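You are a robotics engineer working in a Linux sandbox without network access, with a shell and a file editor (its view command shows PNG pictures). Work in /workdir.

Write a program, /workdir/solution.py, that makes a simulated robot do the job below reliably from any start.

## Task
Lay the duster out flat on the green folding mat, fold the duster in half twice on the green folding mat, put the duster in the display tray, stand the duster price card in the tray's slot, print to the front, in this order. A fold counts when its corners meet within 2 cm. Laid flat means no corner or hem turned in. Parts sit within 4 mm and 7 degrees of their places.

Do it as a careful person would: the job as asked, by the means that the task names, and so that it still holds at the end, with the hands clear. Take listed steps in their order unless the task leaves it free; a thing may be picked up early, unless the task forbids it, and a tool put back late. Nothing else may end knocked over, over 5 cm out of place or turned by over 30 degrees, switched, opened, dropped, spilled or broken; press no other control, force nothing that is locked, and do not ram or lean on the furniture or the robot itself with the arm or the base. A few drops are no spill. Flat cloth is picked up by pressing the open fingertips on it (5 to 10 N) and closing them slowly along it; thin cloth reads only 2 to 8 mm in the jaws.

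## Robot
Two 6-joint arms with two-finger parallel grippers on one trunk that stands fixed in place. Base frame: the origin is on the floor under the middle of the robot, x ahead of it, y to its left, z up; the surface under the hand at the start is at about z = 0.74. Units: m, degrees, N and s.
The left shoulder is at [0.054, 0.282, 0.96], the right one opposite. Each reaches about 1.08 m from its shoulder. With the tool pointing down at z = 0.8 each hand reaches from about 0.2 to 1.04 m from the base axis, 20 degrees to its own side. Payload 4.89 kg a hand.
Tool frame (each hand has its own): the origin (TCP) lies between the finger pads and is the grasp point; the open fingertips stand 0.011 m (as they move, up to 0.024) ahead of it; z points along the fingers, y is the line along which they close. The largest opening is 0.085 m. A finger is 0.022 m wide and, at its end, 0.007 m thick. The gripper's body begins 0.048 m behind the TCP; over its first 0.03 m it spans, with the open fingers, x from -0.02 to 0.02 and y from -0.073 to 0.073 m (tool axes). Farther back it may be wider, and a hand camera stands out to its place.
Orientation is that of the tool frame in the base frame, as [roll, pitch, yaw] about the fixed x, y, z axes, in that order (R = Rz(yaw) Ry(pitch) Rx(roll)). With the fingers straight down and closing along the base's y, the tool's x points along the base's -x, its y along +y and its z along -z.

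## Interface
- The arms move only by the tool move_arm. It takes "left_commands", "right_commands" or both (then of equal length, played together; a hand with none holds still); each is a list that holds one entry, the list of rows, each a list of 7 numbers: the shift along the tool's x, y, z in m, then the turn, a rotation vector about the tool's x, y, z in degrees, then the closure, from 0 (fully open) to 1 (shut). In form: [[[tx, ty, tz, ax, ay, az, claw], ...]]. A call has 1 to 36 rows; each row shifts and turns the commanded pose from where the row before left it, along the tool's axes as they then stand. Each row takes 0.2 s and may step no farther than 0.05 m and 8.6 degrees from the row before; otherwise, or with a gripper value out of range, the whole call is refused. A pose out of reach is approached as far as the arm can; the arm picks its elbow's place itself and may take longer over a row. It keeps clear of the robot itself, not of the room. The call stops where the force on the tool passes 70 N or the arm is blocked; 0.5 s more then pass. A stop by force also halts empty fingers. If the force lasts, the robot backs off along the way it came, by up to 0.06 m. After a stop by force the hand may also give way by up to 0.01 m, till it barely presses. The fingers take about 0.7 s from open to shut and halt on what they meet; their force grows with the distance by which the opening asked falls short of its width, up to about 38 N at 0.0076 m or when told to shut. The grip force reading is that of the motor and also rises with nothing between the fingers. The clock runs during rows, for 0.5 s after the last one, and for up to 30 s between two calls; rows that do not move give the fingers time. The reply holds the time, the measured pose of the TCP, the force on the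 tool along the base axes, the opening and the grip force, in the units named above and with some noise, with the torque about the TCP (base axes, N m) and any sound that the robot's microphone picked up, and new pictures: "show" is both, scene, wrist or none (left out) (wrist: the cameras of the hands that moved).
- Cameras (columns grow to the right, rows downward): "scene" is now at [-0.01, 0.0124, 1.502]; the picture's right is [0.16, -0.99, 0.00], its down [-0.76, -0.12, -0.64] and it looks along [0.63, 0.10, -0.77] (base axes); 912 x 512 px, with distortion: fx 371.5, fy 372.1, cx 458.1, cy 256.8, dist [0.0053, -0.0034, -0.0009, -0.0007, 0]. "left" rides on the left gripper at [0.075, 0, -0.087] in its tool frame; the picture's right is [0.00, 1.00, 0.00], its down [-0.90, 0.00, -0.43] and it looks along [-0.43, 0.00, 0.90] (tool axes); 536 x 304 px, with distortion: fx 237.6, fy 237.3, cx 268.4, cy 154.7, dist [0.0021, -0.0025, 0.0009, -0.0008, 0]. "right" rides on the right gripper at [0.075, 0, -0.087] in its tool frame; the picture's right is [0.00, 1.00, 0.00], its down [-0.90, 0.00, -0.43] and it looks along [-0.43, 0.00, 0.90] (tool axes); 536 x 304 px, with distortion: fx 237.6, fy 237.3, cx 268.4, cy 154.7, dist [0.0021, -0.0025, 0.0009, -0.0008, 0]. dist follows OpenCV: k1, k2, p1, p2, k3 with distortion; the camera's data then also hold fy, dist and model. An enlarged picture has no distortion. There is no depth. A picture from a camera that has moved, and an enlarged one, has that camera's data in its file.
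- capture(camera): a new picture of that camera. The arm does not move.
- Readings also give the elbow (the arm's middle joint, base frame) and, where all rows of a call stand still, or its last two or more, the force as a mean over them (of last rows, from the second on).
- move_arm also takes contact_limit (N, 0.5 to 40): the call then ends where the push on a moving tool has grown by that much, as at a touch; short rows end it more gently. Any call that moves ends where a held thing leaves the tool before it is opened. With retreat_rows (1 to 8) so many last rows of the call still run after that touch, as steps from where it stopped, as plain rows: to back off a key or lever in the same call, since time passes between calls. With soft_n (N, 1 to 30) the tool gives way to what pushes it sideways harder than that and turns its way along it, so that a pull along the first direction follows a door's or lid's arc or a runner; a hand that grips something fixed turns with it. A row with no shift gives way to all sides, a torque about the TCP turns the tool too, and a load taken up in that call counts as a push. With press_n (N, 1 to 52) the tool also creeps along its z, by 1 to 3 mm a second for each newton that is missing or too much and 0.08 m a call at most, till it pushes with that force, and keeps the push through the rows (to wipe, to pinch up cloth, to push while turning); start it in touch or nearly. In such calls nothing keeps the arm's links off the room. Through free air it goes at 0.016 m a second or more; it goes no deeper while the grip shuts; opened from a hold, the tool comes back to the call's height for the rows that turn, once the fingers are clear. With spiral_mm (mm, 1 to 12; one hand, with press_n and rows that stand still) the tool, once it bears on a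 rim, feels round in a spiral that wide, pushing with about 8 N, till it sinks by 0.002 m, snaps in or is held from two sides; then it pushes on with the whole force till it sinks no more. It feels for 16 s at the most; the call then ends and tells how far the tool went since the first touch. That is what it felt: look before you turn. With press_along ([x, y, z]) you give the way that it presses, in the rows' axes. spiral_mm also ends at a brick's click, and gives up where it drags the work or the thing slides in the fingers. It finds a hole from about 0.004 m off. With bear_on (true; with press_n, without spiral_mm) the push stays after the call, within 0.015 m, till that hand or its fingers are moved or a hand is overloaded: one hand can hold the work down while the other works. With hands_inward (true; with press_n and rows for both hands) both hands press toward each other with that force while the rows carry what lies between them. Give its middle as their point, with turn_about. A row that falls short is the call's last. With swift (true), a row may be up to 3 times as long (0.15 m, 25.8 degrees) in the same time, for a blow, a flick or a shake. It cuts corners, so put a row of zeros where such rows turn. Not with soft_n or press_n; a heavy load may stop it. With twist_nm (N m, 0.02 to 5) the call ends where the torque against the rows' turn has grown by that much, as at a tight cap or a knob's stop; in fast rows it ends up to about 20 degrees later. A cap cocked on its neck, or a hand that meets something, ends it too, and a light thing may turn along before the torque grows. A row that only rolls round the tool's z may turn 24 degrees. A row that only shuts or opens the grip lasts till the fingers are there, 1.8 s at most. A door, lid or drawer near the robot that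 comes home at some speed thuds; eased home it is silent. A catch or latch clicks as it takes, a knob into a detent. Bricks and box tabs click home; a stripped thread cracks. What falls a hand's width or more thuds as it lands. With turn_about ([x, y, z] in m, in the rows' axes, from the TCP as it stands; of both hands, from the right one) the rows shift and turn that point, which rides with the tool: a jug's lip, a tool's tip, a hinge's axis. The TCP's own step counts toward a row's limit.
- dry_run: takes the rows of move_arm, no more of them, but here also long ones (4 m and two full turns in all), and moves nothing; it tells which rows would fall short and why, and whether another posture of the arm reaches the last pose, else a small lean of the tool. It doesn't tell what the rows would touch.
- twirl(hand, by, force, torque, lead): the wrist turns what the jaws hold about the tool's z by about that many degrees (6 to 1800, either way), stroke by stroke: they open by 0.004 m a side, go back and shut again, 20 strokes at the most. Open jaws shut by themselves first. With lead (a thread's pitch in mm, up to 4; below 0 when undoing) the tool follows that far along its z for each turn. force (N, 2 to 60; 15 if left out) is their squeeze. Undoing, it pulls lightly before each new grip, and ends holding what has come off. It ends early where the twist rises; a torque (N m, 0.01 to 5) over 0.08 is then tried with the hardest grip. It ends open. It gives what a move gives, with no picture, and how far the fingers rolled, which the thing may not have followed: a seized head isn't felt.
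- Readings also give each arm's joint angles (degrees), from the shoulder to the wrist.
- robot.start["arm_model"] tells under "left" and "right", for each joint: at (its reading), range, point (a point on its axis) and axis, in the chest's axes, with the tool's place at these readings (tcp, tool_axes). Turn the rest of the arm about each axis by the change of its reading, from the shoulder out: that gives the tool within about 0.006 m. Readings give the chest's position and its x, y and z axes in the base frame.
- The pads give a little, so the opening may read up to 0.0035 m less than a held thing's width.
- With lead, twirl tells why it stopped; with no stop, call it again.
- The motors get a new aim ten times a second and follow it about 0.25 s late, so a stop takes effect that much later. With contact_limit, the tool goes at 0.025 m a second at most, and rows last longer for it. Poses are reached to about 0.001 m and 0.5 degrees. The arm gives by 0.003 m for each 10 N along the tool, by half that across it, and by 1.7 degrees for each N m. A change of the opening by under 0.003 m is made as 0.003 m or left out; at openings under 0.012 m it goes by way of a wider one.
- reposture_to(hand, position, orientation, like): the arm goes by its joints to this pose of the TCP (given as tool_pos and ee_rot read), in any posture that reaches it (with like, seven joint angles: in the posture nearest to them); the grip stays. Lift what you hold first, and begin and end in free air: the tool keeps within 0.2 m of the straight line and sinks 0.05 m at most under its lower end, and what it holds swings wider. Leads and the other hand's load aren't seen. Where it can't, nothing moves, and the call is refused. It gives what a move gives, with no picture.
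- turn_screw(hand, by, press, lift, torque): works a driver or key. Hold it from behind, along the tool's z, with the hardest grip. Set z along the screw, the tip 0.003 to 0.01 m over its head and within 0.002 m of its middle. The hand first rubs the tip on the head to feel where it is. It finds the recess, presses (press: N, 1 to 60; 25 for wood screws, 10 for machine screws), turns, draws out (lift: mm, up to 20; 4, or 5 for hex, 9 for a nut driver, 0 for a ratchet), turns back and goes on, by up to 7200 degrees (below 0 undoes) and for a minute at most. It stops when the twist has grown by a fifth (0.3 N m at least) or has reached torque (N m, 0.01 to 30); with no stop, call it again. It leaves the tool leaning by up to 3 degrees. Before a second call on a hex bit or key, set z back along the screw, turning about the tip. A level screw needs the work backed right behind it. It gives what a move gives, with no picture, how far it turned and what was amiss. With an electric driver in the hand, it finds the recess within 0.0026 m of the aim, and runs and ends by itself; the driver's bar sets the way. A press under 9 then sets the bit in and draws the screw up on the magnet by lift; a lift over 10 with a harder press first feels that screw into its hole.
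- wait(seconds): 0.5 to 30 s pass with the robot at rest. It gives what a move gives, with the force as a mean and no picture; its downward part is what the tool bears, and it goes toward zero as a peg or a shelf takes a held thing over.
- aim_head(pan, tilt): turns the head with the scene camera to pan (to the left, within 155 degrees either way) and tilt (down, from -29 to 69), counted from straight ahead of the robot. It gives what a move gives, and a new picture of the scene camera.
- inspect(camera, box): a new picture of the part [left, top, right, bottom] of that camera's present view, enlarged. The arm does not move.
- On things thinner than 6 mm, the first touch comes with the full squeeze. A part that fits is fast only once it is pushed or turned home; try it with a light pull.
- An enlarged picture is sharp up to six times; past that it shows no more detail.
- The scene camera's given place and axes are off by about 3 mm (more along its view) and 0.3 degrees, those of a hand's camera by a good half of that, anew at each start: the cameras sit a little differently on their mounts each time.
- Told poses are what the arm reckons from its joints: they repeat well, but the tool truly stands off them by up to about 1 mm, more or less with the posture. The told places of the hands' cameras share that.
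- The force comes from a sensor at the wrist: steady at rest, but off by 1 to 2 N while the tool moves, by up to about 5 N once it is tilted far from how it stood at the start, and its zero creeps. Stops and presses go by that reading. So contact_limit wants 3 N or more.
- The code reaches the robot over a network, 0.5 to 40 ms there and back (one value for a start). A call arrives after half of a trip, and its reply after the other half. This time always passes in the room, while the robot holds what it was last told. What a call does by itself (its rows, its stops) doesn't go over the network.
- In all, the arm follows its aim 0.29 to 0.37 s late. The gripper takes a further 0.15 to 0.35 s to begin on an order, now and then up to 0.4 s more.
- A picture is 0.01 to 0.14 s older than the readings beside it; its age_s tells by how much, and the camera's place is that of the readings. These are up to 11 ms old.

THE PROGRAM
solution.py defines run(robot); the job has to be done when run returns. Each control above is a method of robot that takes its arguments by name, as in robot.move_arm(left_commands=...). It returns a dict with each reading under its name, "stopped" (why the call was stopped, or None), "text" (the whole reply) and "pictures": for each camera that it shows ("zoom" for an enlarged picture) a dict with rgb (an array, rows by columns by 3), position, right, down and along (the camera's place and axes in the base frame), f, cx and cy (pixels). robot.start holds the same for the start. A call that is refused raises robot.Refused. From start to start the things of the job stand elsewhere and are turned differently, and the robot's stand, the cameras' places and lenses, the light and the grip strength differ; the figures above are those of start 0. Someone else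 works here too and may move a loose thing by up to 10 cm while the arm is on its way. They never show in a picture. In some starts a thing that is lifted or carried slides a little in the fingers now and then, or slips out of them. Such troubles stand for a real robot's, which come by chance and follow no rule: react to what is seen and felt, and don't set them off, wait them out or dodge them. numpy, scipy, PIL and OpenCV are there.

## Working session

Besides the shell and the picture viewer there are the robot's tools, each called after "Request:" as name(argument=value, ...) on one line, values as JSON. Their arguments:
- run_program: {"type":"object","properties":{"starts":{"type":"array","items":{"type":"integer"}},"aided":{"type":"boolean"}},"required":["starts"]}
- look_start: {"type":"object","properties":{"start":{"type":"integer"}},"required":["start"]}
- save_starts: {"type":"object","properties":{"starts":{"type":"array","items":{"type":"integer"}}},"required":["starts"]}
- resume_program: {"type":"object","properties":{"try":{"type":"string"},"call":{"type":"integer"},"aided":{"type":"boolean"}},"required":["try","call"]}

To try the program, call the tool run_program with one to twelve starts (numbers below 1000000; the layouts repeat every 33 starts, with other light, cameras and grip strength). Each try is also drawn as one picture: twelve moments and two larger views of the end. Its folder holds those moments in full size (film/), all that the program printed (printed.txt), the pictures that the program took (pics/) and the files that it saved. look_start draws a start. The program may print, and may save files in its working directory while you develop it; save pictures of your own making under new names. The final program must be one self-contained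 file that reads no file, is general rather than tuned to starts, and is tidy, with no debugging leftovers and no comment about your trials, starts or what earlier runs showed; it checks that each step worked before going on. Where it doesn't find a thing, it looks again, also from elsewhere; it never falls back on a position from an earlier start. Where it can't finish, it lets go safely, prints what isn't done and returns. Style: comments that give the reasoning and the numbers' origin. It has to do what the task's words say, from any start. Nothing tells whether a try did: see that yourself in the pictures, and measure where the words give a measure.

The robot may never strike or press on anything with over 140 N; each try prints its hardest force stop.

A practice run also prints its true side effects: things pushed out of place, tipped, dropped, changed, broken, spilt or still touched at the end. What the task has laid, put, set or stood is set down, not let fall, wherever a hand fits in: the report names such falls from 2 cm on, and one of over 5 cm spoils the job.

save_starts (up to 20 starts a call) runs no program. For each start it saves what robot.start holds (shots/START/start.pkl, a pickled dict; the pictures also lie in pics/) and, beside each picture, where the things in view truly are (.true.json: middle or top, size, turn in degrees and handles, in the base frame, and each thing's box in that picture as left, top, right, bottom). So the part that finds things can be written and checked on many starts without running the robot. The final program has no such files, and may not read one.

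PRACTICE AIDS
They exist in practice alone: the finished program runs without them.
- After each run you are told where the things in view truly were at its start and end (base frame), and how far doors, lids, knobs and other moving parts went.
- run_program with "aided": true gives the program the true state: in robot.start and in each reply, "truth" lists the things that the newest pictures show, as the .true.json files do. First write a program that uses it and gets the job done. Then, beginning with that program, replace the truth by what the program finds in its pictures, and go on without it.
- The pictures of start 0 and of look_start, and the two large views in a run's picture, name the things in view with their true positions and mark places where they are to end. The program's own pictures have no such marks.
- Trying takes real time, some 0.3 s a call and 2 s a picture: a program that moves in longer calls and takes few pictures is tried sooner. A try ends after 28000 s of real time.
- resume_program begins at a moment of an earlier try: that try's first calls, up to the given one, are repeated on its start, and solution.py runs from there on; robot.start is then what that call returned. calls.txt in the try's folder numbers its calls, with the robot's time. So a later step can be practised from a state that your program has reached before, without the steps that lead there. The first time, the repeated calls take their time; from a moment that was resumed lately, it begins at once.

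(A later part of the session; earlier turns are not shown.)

View /workdir/view/a.png

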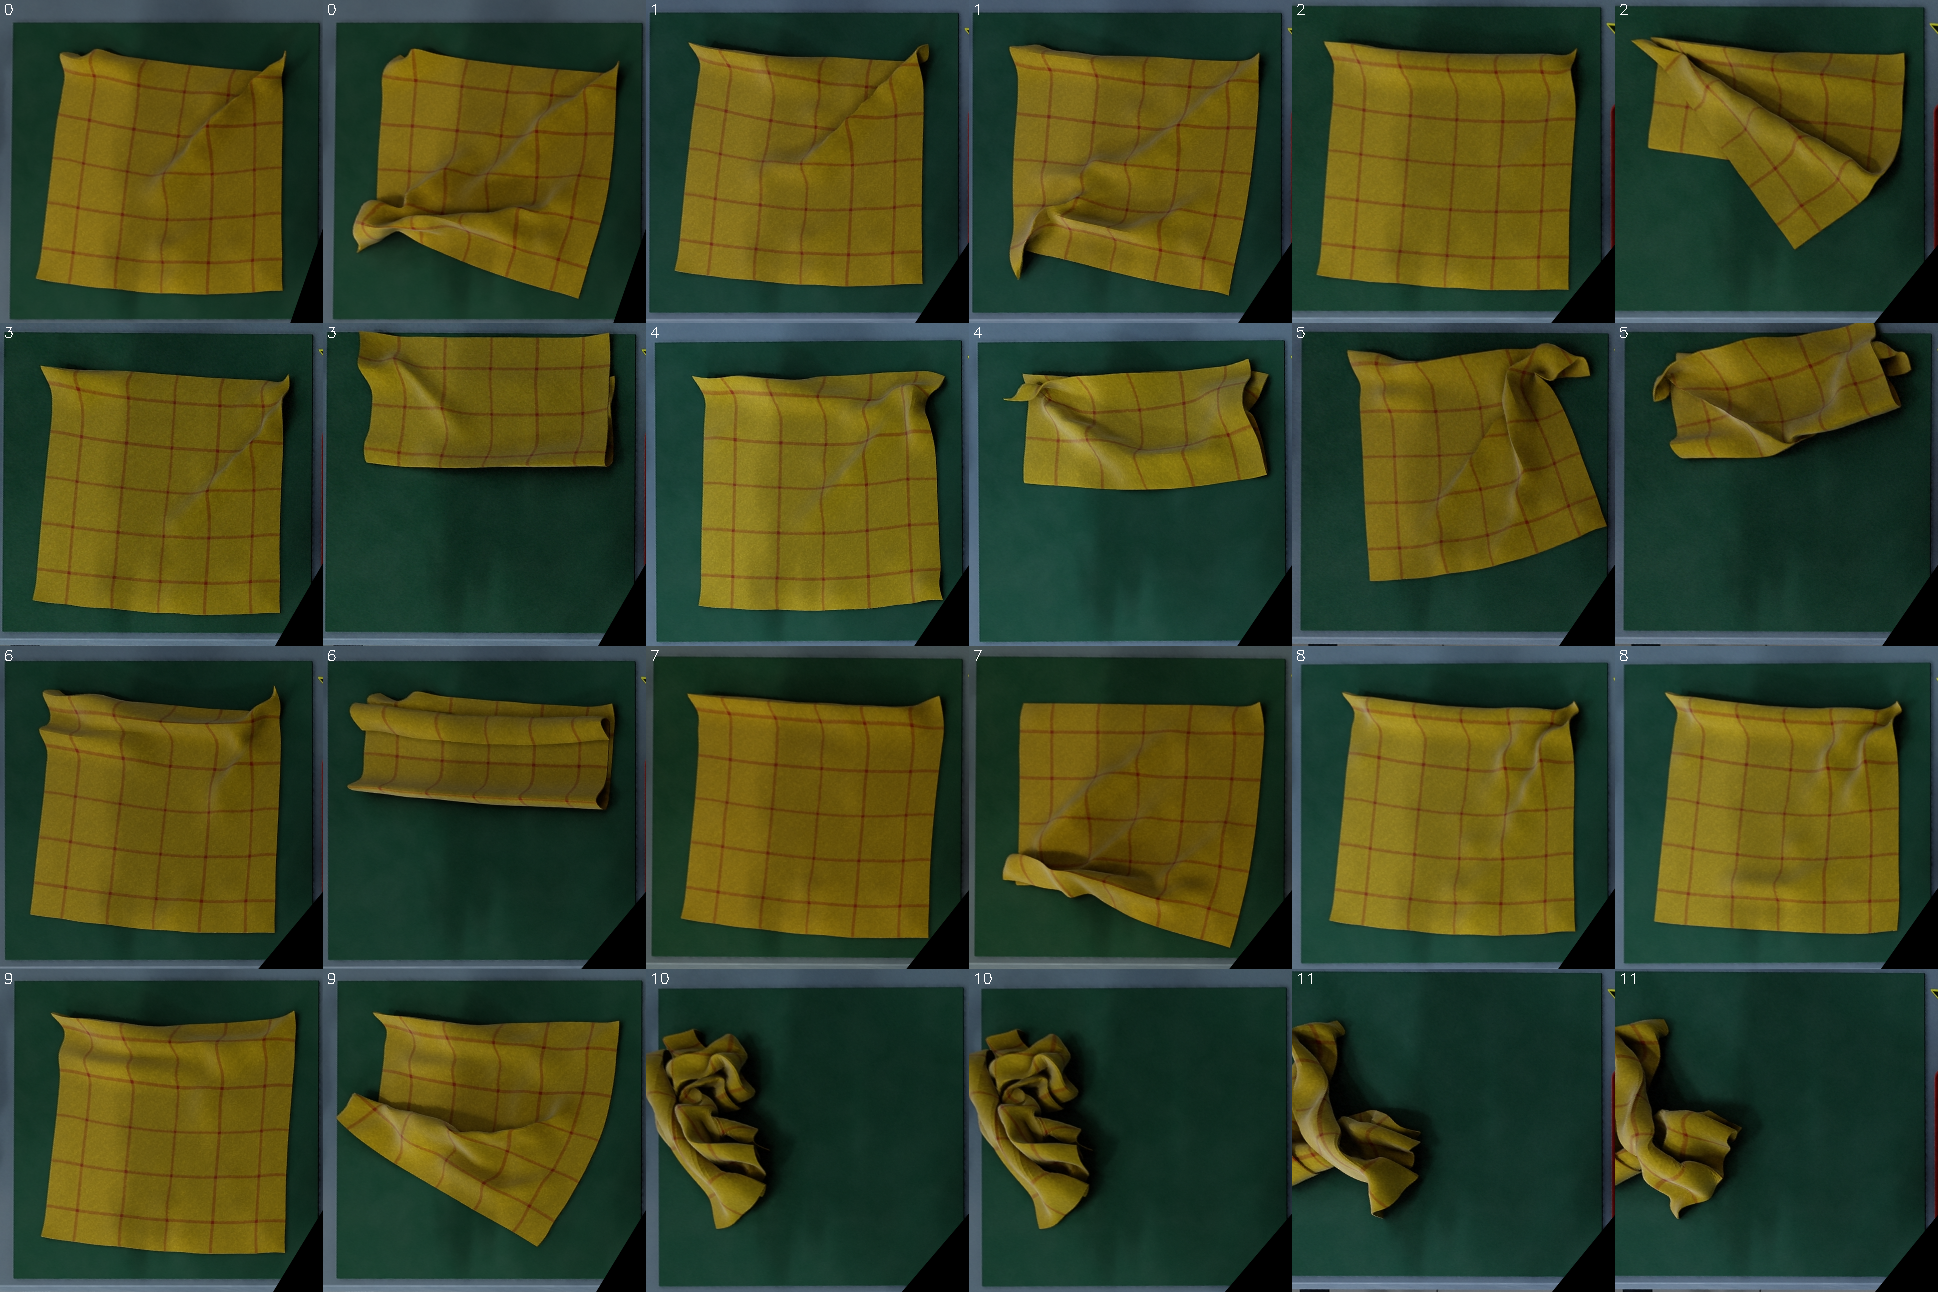

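```bash
cd /workdir && ls && ls dev && cat dev/lib0.py
```

```text
dev
pics
runs
shots
solution.py
start0
view
e1.py
e2.py
e3.py
e4.py
e5.py
e6.py
e7.py
last.py
lib0.py
list.py
mont.py
s2.py
util.py
import numpy as np, cv2
from scipy.spatial.transform import Rotation as Rot
def down(yaw=0., tilt=0., toward=0.):
    """fingers down; yaw 0: camera on the robot's side looking ahead; the tips lean by tilt toward the heading 'toward'"""
    R=Rot.from_euler('z',yaw,degrees=True).as_matrix()@np.diag([-1.,1,-1])
    t=np.radians(toward)
    return Rot.from_rotvec(np.radians(tilt)*np.array([np.sin(t),-np.cos(t),0])).as_matrix()@R
class Bot:
    def __init__(s,robot):
        s.r=robot; s.last=robot.start; s.claw={'left':0.,'right':0.}
    def pose(s,h):
        return np.array(s.last[h+'_tool_pos'],float),Rot.from_euler('xyz',s.last[h+'_ee_rot'],degrees=True).as_matrix()
    def rows(s,h,way,step=0.045,turn=8.):
        p,R=s.pose(h); out=[]; c=s.claw[h]
        for w in way:
            q=p if w[0] is None else np.array(w[0],float); Q=R if w[1] is None else w[1]
            c1=c if len(w)<3 or w[2] is None else w[2]
            rv=Rot.from_matrix(R.T@Q).as_rotvec()
            n=max(1,int(np.ceil(np.linalg.norm(q-p)/step)),int(np.ceil(np.degrees(np.linalg.norm(rv))/turn)),w[3] if len(w)>3 else 1)
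            d=(q-p)/n; dR=Rot.from_rotvec(rv/n).as_matrix()
            for i in range(n):
                out.append([*map(float,R.T@d),*map(float,np.degrees(rv/n)),float(c+(c1-c)*(i+1)/n)]); R=R@dR
            p=q; c=c1
        s.claw[h]=c
        return out
    def go(s,h,*way,step=0.045,turn=8.,**kw):
        rows=s.rows(h,way,step,turn)
        for i in range(0,len(rows),36):
            s.last=s.r.move_arm(**{h+'_commands':[rows[i:i+36]]},**kw)
            if s.last['stopped']: break
        return s.last
    def say(s,h,tag=''):
        l=s.last; print(tag,'t',l['t'],l[h+'_tool_pos'],l[h+'_ee_rot'],'F',l[h+'_contact_force'],'w',l[h+'_grip_width'],l[h+'_grasp_force'],(l['stopped'] or '')[:70])
def pix(pic,P):
    d=np.array(P,float)-pic['position']; z=d@pic['along']
    return np.stack([pic['cx']+pic['f']*(d@pic['right'])/z,pic['cy']+pic.get('fy',pic['f'])*(d@pic['down'])/z],-1)
def truth(rep):
    t=rep['truth']
    if isinstance(t,dict): t=t['things']
    return {x['name']:x for x in t}
np.set_printoptions(precision=3,suppress=True,linewidth=200)
class Dev(Bot):
    def __init__(s,robot,T=None):
        Bot.__init__(s,robot); s.scene=robot.start['pictures'].get('scene') if robot.start.get('pictures') else None
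        if s.scene is None: s.scene=robot.capture(camera='scene')['pictures']['scene']
        for h in s.claw: s.claw[h]=float(np.clip(1-s.last[h+'_grip_width']/0.085,0,1)) if s.last[h+'_grip_width']>0.012 else 1.
        T=T or truth(robot.start); s.T=T
        m=T['green folding mat']; s.yaw=m['yaw']; s.M=Rot.from_euler('z',m['yaw'],degrees=True).as_matrix(); s.o=np.array(m['top'])
    def W(s,u,v,z=0.): return s.o+s.M@np.array([u,v,z])
    def U(s,p): return (np.array(p)-s.o)@s.M
    def snap(s,p=None,size=0.7,tag=''):
        p=s.o if p is None else np.array(p)
        u,v=pix(s.scene,p); a=s.scene['f']*size/2/((p-s.scene['position'])@s.scene['along'])
        z=s.r.inspect(camera='scene',box=[int(u-a),int(v-a*0.56),int(u+a),int(v+a*0.56)])
        if 'truth' in z:
            T=truth(z)
            if 'duster' in T:
                d=T['duster']; s.oc=np.array(d['own_corners']); o=s.U(s.oc)
                print(tag,'open',d['lies_open'],'top',round(d['top_z']-0.742,3),*o,np.linalg.norm(o-np.roll(o,1,0),axis=1))
        return z['pictures']['zoom']
    def pinch(s,h,p,R,opening=0.04,force=7,n=10,z0=0.742):
        c=1-opening/0.085
        s.go(h,([p[0],p[1],z0+0.10],R,c),([p[0],p[1],z0+0.035],R))
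        s.go(h,([p[0],p[1],z0+0.0],R),contact_limit=4,step=0.005); s.say(h,'touch')
        s.go(h,(None,None,c,2),(None,None,1,n),(None,None,1,3),press_n=force); s.say(h,'pinched')
BASE={'left':np.array([0.06,0.42,0.96]),'right':np.array([0.06,-0.42,0.96])}
def stretch(h,p,R):
    s=1 if h=='left' else -1
    w=np.array(p)-0.242*R[:,2]-BASE[h]; rho=np.hypot(w[0],w[1])
    ph=np.arctan2(w[1],w[0])+s*np.arcsin(0.134/rho)
    n=np.array([-np.sin(ph),np.cos(ph),0]); a=-np.cross(n,R[:,2]); a/=np.linalg.norm(a)
    q=w-0.1*a; q=q-(q@n)*n
    return np.linalg.norm(q)
def lean(h,p,yaw,lim=0.795):
    """least tilt about the closing axis that reaches"""
    az=np.degrees(np.arctan2(p[1]-BASE[h][1],p[0]-BASE[h][0]))
    yaw=az+(yaw-az+90)%180-90
    for t in range(0,46,3):
        R=down(yaw,t,yaw)
        if stretch(h,p,R)<lim: break
    return R
def go2(s,wl,wr,step=0.045,turn=8.,**kw):
    cur={h:s.pose(h) for h in ('left','right')}; L=[];Rr=[]
    for a,c in zip(wl,wr):
        n=1
        for h,w in(('left',a),('right',c)):
            p,R=cur[h]; q=p if w[0] is None else np.array(w[0]); Q=R if w[1] is None else w[1]
            n=max(n,int(np.ceil(np.linalg.norm(q-p)/step)),int(np.ceil(np.degrees(Rot.from_matrix(R.T@Q).magnitude())/turn)),w[3] if len(w)>3 else 1); cur[h]=(q,Q)
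        L.append((a[0],a[1],a[2] if len(a)>2 else None,n)); Rr.append((c[0],c[1],c[2] if len(c)>2 else None,n))
    l=s.rows('left',L,1,180); r=s.rows('right',Rr,1,180)
    for i in range(0,len(l),36):
        s.last=s.r.move_arm(left_commands=[l[i:i+36]],right_commands=[r[i:i+36]],**kw)
        if s.last['stopped']: print('STOP',s.last['stopped'][:100]); break
    return s.last
Bot.go2=go2
def tipdrop(R,op):
    """height of the TCP over the table when the fingertips touch"""
    return np.interp(op,[0,0.03,0.04,0.06,0.085],[0.024,0.0235,0.0225,0.019,0.011])*-R[2,2]+0.011*abs(R[2,0])
def pinch2(s,P,Rs,op=0.04,F=8,n=8):
    c=1-op/0.085
    at=lambda h,z:[P[h][0],P[h][1],0.742+tipdrop(Rs[h],op)+z]
    s.go2(*[[(at(h,0.10),Rs[h],c),(at(h,0.03),Rs[h]),(at(h,0.004),Rs[h],c,2)] for h in('left','right')])
    s.go2(*[[(None,None,c,3),(None,None,1,n),(None,None,1,2)] for h in('left','right')],press_n=F)
    s.say('left','pinched');s.say('right','pinched')
Dev.pinch2=pinch2
import builtins,time
def print(*a):
    with open('log.txt','a') as f: builtins.print(*a,file=f)
KEY=[0.6879,0.6194,0.5483,0.5367,0.615,0.6611,0.6908,0.507,0.503,0.5389,0.5223,0.6351]
def variant(robot): return int(np.argmin(abs(np.array(KEY)-robot.start['left_tool_pos'][0])))
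dirn=lambda a:np.array([np.cos(np.radians(a)),np.sin(np.radians(a)),0])
def ang(v): return np.degrees(np.arctan2(v[1],v[0]))
def rot(axis,deg): return Rot.from_rotvec(np.array(axis,float)*np.radians(deg)).as_matrix()
Z=np.array([0,0,1.]); H=('left','right')
def multi(s,ways,**kw):
    if len(ways)==2: return s.go2(ways['left'],ways['right'],**kw)
    (h,w),=ways.items(); r=s.go(h,*w,**kw)
    if r['stopped']: print('STOP',r['stopped'][:100])
    return r
Bot.multi=multi
def grab(s,P,Rs,op=0.055,F=7,n=4,show='none',zup=0.0):
    c=1-op/0.085
    at=lambda h,z:[P[h][0],P[h][1],0.742+tipdrop(Rs[h],op)+z]
    s.multi({h:[(at(h,0.08),Rs[h],c),(at(h,0.025),Rs[h]),(at(h,0.002+zup),Rs[h],c,2)] for h in P})
    t=s.last['t']
    s.multi({h:[(None,None,c,3),(None,None,1,n),(None,None,1,2)] for h in P},press_n=F,show=show)
    print('grab',round(s.last['t']-t,1),[(s.last[h+'_grip_width'],s.last[h+'_grasp_force'],s.last[h+'_contact_force'][2],s.last[h+'_tool_pos'][2]) for h in P])
Dev.grab=grab
def park(s): s.go2([([0.55,0.5,1.0],down(0))],[([0.5,-0.35,1.0],down(0))])
Dev.park=park
def layout0(b,du=0.025,vend=0.105):
    oc=np.array(b.T['duster']['own_corners'])
    P={};Rs={}
    for h,i,bis in(('left',3,5),('right',2,192)):
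        P[h]=oc[i]+0.018*dirn(bis+b.yaw); Rs[h]=lean(h,P[h]+[0,0,0.02],bis+b.yaw,0.805)
    b.grab(P,Rs)
    S={'left':-1,'right':1}
    Re={h:lean(h,b.W(du+S[h]*0.135,vend,0.03),b.yaw+90-S[h]*45,0.80) for h in H}
    def at(v,z,w): return {h:[(b.W(du+S[h]*w,v,z),Re[h])] for h in H}
    b.multi({h:[(P[h]+[0,0,0.10],Rs[h])] for h in H},step=0.03)
    b.multi(at(-0.05,0.38,0.125),step=0.04)
    b.multi(at(-0.28,0.38,0.135),step=0.04); print([(b.last[h+'_grip_width'],b.last[h+'_contact_force']) for h in H])
    b.multi({h:at(-0.28,0.07,0.135)[h]+at(-0.15,0.045,0.135)[h] for h in H},step=0.04)
    b.multi({h:at(vend-0.02,0.04,0.135)[h]+at(vend,0.028,0.135)[h] for h in H},step=0.03); print([(b.last[h+'_grip_width'],b.last[h+'_contact_force']) for h in H])
    b.multi({h:[(None,None,0.4,1),(b.W(du+S[h]*0.135,vend,0.10),None)] for h in H})
    b.park()
def still(s,hands,claws,**kw):
    """rows that change the closure; a hair of sideways shift keeps each at 0.2 s"""
    n=len(next(iter(claws.values())))
    cmd={h+'_commands':[[[0.0004*(-1)**i,0,0,0,0,0,float(c)] for i,c in enumerate(claws[h])]] for h in hands}
    s.last=s.r.move_arm(**cmd,**kw)
    for h in hands: s.claw[h]=float(claws[h][-1])
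    return s.last
Bot.still=still
def grab(s,P,Rs,op=0.055,F=6,n=8,show='none',zup=0.0):
    c=1-op/0.085
    at=lambda h,z:[P[h][0],P[h][1],0.742+tipdrop(Rs[h],op)+z]
    s.multi({h:[(at(h,0.07),Rs[h],c),(at(h,0.025),Rs[h]),(at(h,0.002+zup),Rs[h],c,2)] for h in P})
    t=s.last['t']
    r=s.still(P,{h:[c]*4+list(np.linspace(c,1,n+1)[1:])+[1]*4 for h in P},press_n=F,show=show)
    st=r['stopped']
    if st: s.still(P,{h:[1]*6 for h in P},press_n=F)
    print('grab',round(s.last['t']-t,1),(st or '')[:50],[(s.last[h+'_grip_width'],s.last[h+'_grasp_force'],s.last[h+'_contact_force'][2],s.last[h+'_tool_pos'][2]) for h in P])
Dev.grab=grab
def tension(b):
    d=b.pose('right')[0]-b.pose('left')[0]; L=np.linalg.norm(d); d/=L
    return float((np.array(b.last['left_contact_force'])-b.last['right_contact_force'])@d/2),L,d
def tauten(b,T,wmax=0.32):
    for i in range(10):
        f,L,d=tension(b); print('  taut',round(L,4),round(f,1))
        if f>T-0.7 or L>wmax: break
        e=0.012 if f<1.2 else min(0.012,(T-f)/500)
        b.multi({h:[(b.pose(h)[0]+s*d*e/2,None),(None,None,None,2)] for h,s in(('left',-1),('right',1))})
    return L
def layout0(b,kind='perp',d=0.018,T=3,ey=45,roll=0,back=0,rel='air',du=0.02,vend=0.13):
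    oc=np.array(b.T['duster']['own_corners'])
    P={};Rs={}; S={'left':-1,'right':1}; op=0.055
    for h,i,bis in(('left',3,5),('right',2,192)):
        bis+=b.yaw
        if kind in('perp','omega'): P[h]=oc[i]+d*dirn(bis); yaw=bis; op=0.055 if kind=='perp' else 0.03
        else:
            a,c,op=(0.012,0.012,0.06) if kind=='edgeu' else (0.03,0.006,0.045)
            P[h]=oc[i]+a*dirn(bis-S[h]*45)+c*dirn(bis+S[h]*45); yaw=bis+S[h]*45
        Rs[h]=lean(h,P[h]+[0,0,0.02],yaw,0.805)
    b.grab(P,Rs,op)
    eu=b.M[:,0]
    Re={h:rot(eu,roll)@lean(h,b.W(du+S[h]*0.145,vend,0.03),b.yaw+90-S[h]*ey,0.80) for h in H}
    def at(v,z,w): return {h:[(b.W(du+S[h]*w,v,z),Re[h])] for h in H}
    b.multi({h:[(P[h]+[0,0,0.10],Rs[h])]+at(-0.05,0.38,0.125)[h]+at(-0.28,0.38,0.13)[h] for h in H},step=0.04)
    w=tauten(b,T)/2
    b.multi({h:at(-0.28,0.08,w)[h]+at(-0.15,0.05,w)[h] for h in H},step=0.04)
    b.multi({h:at(vend-0.015+2*back,0.045,w)[h]+at(vend,0.026,w)[h] for h in H},step=0.03); print(tension(b)[:2],[b.last[h+'_grip_width'] for h in H])
    if rel=='air': b.multi({h:[(None,None,0.4,1),(b.W(du+S[h]*w,vend,0.10),None)] for h in H})
    else:
        b.still(H,{h:[1]*4 for h in H},press_n=4)
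        o=0.012 if kind=='edgeo' else 0
        b.multi({h:[(b.pose(h)[0]+S[h]*eu*(o+0.001),None,1-op/0.085,6),(None,None,None,2)] for h in H},press_n=4)
        b.multi({h:[(b.pose(h)[0]+0.08*Z,None)] for h in H})
    b.park()
def foldpath(p,q,R0,R1,hmax=0.06,hend=0.008,slope=0.4,step=0.02):
    L=np.linalg.norm(q-p); n=int(L/step); rv=Rot.from_matrix(R1@R0.T).as_rotvec(); w=[]
    for a in np.linspace(0,1,n+1)[1:]:
        R=Rot.from_rotvec(rv*min(1,a/0.7)).as_matrix()@R0
        h=min(0.012+1.2*a*L,hmax,hend+slope*(1-a)*L)
        w.append((p+(q-p)*a+Z*(h+tipdrop(R,0)),R))
    return w
```

```bash
cd /workdir && cat dev/e7.py && cat dev/util.py dev/mont.py dev/last.py dev/s2.py && ls runs* 2>/dev/null | head -50
```

```text
LAY=[dict(),dict(T=6),dict(d=.01),dict(d=.01,T=6),dict(ey=90),dict(ey=0),dict(d=.014,roll=25),dict(d=.014,rel='press'),dict(d=.014,back=0.012),
 dict(kind='omega',d=.025,rel='press'),dict(kind='edgeu',ey=0),dict(kind='edgeo',ey=0,rel='press')]
VAR=[('perp',.015,0,0),('perp',.015,90,0),('perp',.015,45,0),('perp',.008,0,0),('perp',.008,45,0),('perp',.008,90,0),
('edgev',.012,0,0),('edgev',.008,0,30),('edgeu',.012,0,0),('edgeu',.012,0,-35),('along',.025,90,0),('perp',.015,45,-35)]
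def run(robot):
    b=Dev(robot); t=time.time(); k=variant(robot); kind,d,yw,roll=VAR[k]; print(k,LAY[k],VAR[k])
    layout0(b,**LAY[k])
    b.snap(size=0.66)
    oc=b.oc.copy(); oc[:,2]=0.742
    eu=oc[1]-oc[0]; eu/=np.linalg.norm(eu); ev=np.cross(Z,eu)
    S={'left':-1,'right':1}; src={'left':oc[0],'right':oc[1]}; dst={h:src[h]+0.31*ev for h in H}
    P={};Rs={};Q={};Re={}; op=0.06
    for h in H:
        s=S[h]
        if kind in('perp','along'):
            off=(-s*eu+ev)*d/2**.5; yaw=ang(off)+(90 if kind=='along' else 0); op=0.055 if kind=='perp' else 0.07
        elif kind=='edgev': off=(-s*eu+ev)*d; yaw=ang(eu)
        elif kind=='edgeu': off=(-s*eu+ev)*d; yaw=ang(ev)
        P[h]=src[h]+off; Rs[h]=lean(h,P[h]+[0,0,0.02],yaw,0.81)
        Q[h]=dst[h]+off-2*(off@ev)*ev
        Re[h]=rot(eu,roll)@rot(Z,s*yw)@Rs[h]
        if kind=='edgeu' and roll: Rs[h]=rot(eu,-roll)@Rs[h]
    b.grab(P,Rs,op)
    b.multi({h:foldpath(P[h],Q[h],Rs[h],Re[h]) for h in H},show='wrist'); print(tension(b)[:2],[b.last[h+'_grip_width'] for h in H],[b.U(b.pose(h)[0])-b.U(Q[h]) for h in H])
    b.multi({h:[(None,None,0.6,1),(Q[h]+Z*0.12,None)] for h in P})
    b.park()
    b.snap(size=0.66)
    print('gaps',b.U(b.oc[0])-b.U(dst['left']),b.U(b.oc[1])-b.U(dst['right']),'t',b.last['t'],'real',time.time()-t)
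import json,cv2,numpy as np,glob,os
def load(f):
    p=json.load(open(f[:-4]+'.json'))
    p={k:(np.array(v) if isinstance(v,list) else v) for k,v in p.items()}
    p['rgb']=cv2.imread(f)[...,::-1].copy(); return p
def pix(pic,P):
    d=np.array(P,float)-pic['position']; z=d@pic['along']
    return np.stack([pic['cx']+pic['f']*(d@pic['right'])/z,pic['cy']+pic.get('fy',pic['f'])*(d@pic['down'])/z],-1)
def ortho(pic,o,yaw,half=0.25,res=0.001,z=0.001):
    a=np.radians(yaw); n=int(2*half/res); g=(np.arange(n)+.5)*res-half
    u,v=np.meshgrid(g,-g)
    P=np.stack([o[0]+u*np.cos(a)-v*np.sin(a),o[1]+u*np.sin(a)+v*np.cos(a),u*0+o[2]+z],-1)
    m=pix(pic,P).astype(np.float32)
    return cv2.remap(pic['rgb'],m[...,0],m[...,1],cv2.INTER_LINEAR)
import sys,cv2,numpy as np,os
def mont(ims,cols,out=None,names=None,w=None):
    if w: ims=[cv2.resize(i,(w,int(i.shape[0]*w/i.shape[1])),interpolation=cv2.INTER_AREA if w<i.shape[1] else cv2.INTER_CUBIC) for i in ims]
    H=max(i.shape[0] for i in ims);W=max(i.shape[1] for i in ims)
    rows=(len(ims)+cols-1)//cols
    M=np.zeros((rows*H,cols*W,3),np.uint8)
    for k,i in enumerate(ims):
        y,x=k//cols*H,k%cols*W
        M[y:y+i.shape[0],x:x+i.shape[1]]=i if i.ndim==3 else i[...,None]
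        if names: cv2.putText(M,names[k],(x+3,y+14),0,0.5,(255,255,255),1)
    if out: cv2.imwrite(out,M)
    return M
if __name__=='__main__':
    out,cols,w=sys.argv[1],int(sys.argv[2]),int(sys.argv[3]); fs=sys.argv[4:]
    mont([cv2.imread(f) for f in fs],cols,'/workdir/view/'+out+'.png',[os.path.basename(f)[:-4] for f in fs],w or None)
import sys; sys.path.insert(0,'/workdir/dev')
from util import *
from mont import mont
def runs(n=None):
    ds=sorted(glob.glob('/workdir/runs/*_*')); n=n or os.path.basename(ds[-1])[:3]
    return sorted([d for d in ds if os.path.basename(d).startswith(f'{int(n):03d}_')],key=lambda d:int(''.join(c for c in d.split('start')[-1].split('_')[0] if c.isdigit())))
def matof(d):
    s=int(d.split('start')[-1].split('_')[0])%33
    for t in json.load(open(f'/workdir/shots/{s}/pics/000_scene.true.json'))['things']:
        if t['name']=='green folding mat': return t['top'],t['yaw']
def zooms(d): return sorted(glob.glob(d+'/pics/*_zoom.png'))
def logf(d):
    f=glob.glob(d+'/**/log.txt',recursive=True); return open(f[0]).read() if f else ''
from last import *
ims=[];nm=[]
n=int(sys.argv[1]) if len(sys.argv)>1 else 2
for k,d in enumerate(runs()):
    L=logf(d).splitlines()
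    print('\n'.join(L) if k==0 else '\n'.join(l[:130] for l in L if not l.startswith(('  taut','grab'))or 'stopped' in l))
    z=zooms(d)
    for i in range(n): ims.append(ortho(load(z[i]),*matof(d),half=0.21,res=0.0013)[...,::-1] if i<len(z) else np.zeros((10,10,3),np.uint8)); nm.append(str(k))
mont(ims,6,'/workdir/view/a.png',nm)
003_start1
004_start1
005_start1
006_start1
007_start1
008_start0
008_start1
008_start2
010_start132
010_start165
010_start198
010_start231
010_start264
010_start297
010_start33
010_start330
010_start363
010_start396
010_start66
010_start99
011_start132
011_start165
011_start198
011_start231
011_start264
011_start297
011_start33
011_start330
011_start363
011_start396
011_start66
011_start99
012_start132
012_start165
012_start198
012_start231
012_start264
012_start297
012_start33
012_start330
012_start363
012_start396
012_start66
012_start99
```

View /workdir/start0/pics/000_scene.png

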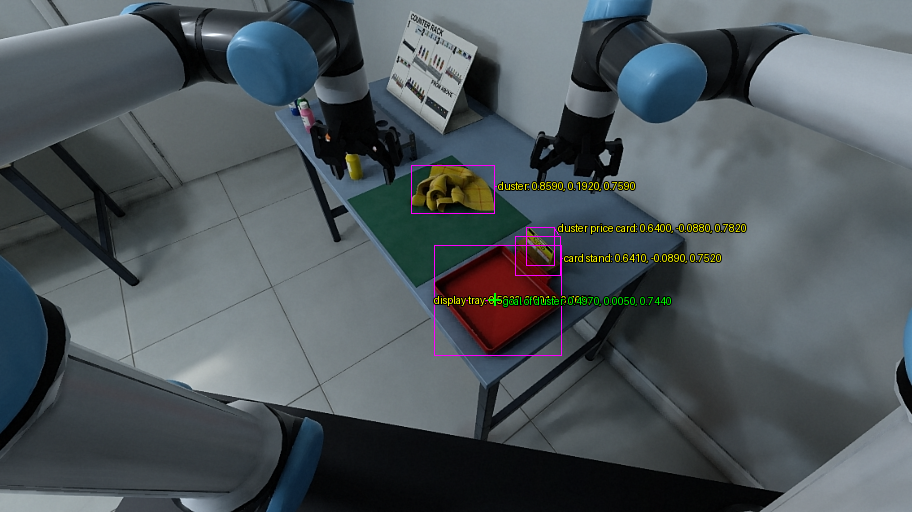

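View /workdir/view/a.png

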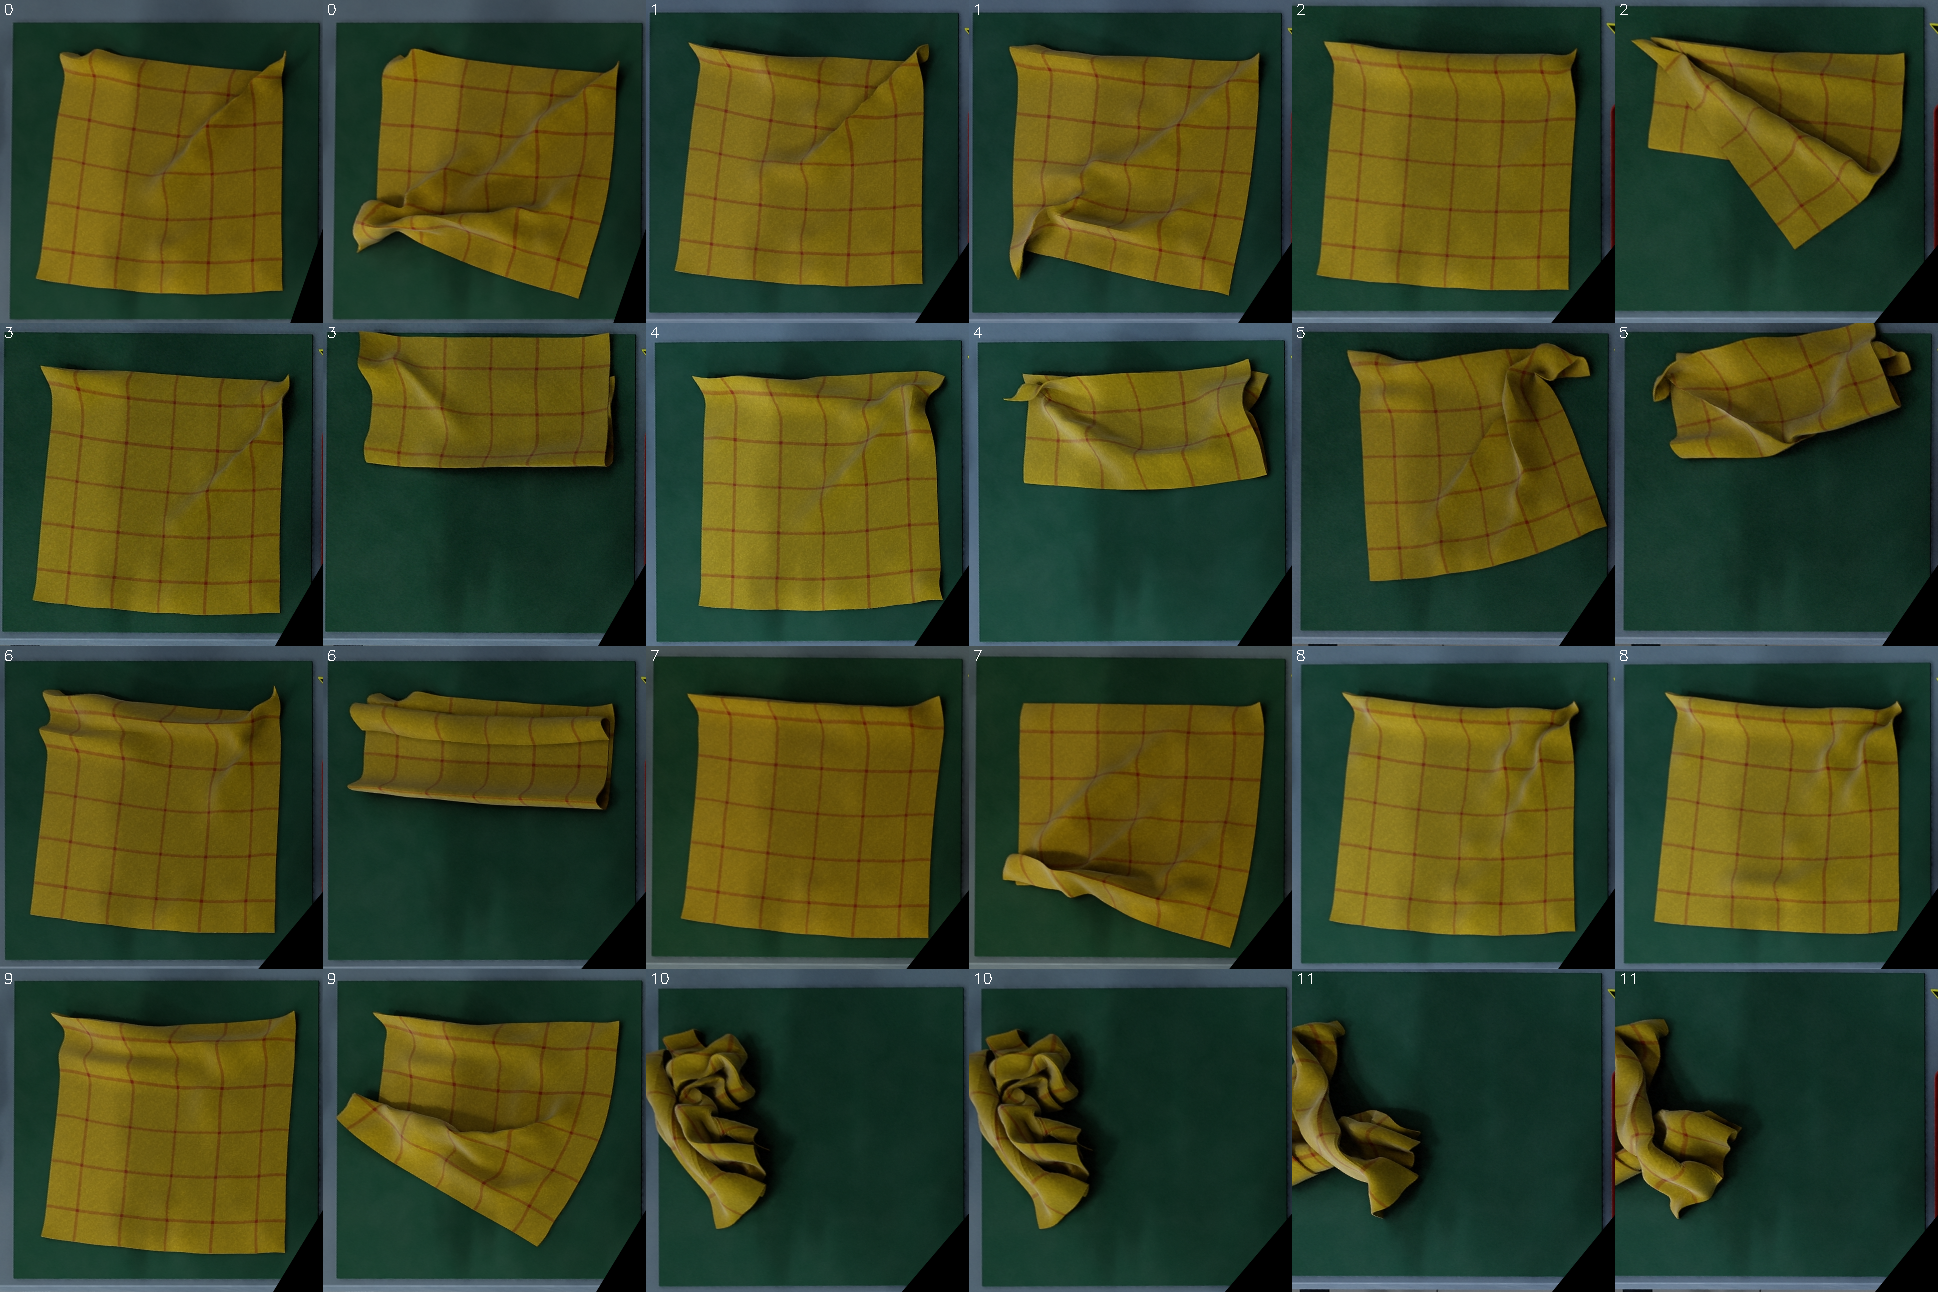

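```bash
cd /workdir && cat shots/0/pics/000_scene.true.json | head -c 5000; ls view; ls runs/012_start33 runs/012_start33/*; cat runs/012_start33/printed.txt
```

```text
{"time_s": 0.0, "things": [{"name": "duster", "centre": [0.859, 0.192, 0.759], "corners": [[0.803, 0.039, 0.743], [0.917, 0.073, 0.743], [0.993, 0.248, 0.743], [0.787, 0.285, 0.747]], "top_z": 0.804, "own_corners": [[0.842, 0.275, 0.743], [0.771, 0.186, 0.743], [0.803, 0.039, 0.743], [0.993, 0.248, 0.743]], "lies_open": 0.41, "box": [411, 165, 494, 213]}, {"name": "green folding mat", "top": [0.776, 0.206, 0.742], "size": [0.4, 0.39], "yaw": -135.0}, {"name": "tray", "top": [0.497, 0.005, 0.744], "size": [0.214, 0.214], "yaw": -135.0}, {"name": "duster price card", "centre": [0.64, -0.088, 0.782], "size": [0.098, 0.001, 0.072], "yaw": -139.0, "tilt": 2, "foot_top_z": [0.746, 0.818], "box": [526, 227, 554, 265]}, {"name": "card stand", "centre": [0.641, -0.089, 0.752], "size": [0.12, 0.05, 0.024], "yaw": -139.0, "tilt": 0, "foot_top_z": [0.74, 0.764], "box": [515, 236, 560, 275]}, {"name": "display tray", "centre": [0.502, 0.001, 0.765], "size": [0.22, 0.232, 0.05], "yaw": -135.0, "tilt": 0, "foot_top_z": [0.74, 0.79], "box": [434, 245, 561, 355]}]}a.png
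b.png
m0.png
m12.png
m18.png
m24.png
m30.png
m6.png
runs/012_start33/calls.txt
runs/012_start33/film.png
runs/012_start33/log.txt
runs/012_start33/printed.txt
runs/012_start33/solution.py

runs/012_start33:
calls.txt
film
film.png
log.txt
pics
printed.txt
solution.py

runs/012_start33/film:
00_0s.png
01_19s.png
02_19s.png
03_25s.png
04_30s.png
05_30s.png
06_39s.png
07_39s.png
08_50s.png
09_58s.png
10_58s.png
11_58s.png

runs/012_start33/pics:
000_left.json
000_left.png
000_right.json
000_right.png
000_scene.json
000_scene.png
015_zoom.json
015_zoom.png
019_left.json
019_left.png
019_right.json
019_right.png
023_zoom.json
023_zoom.png
```

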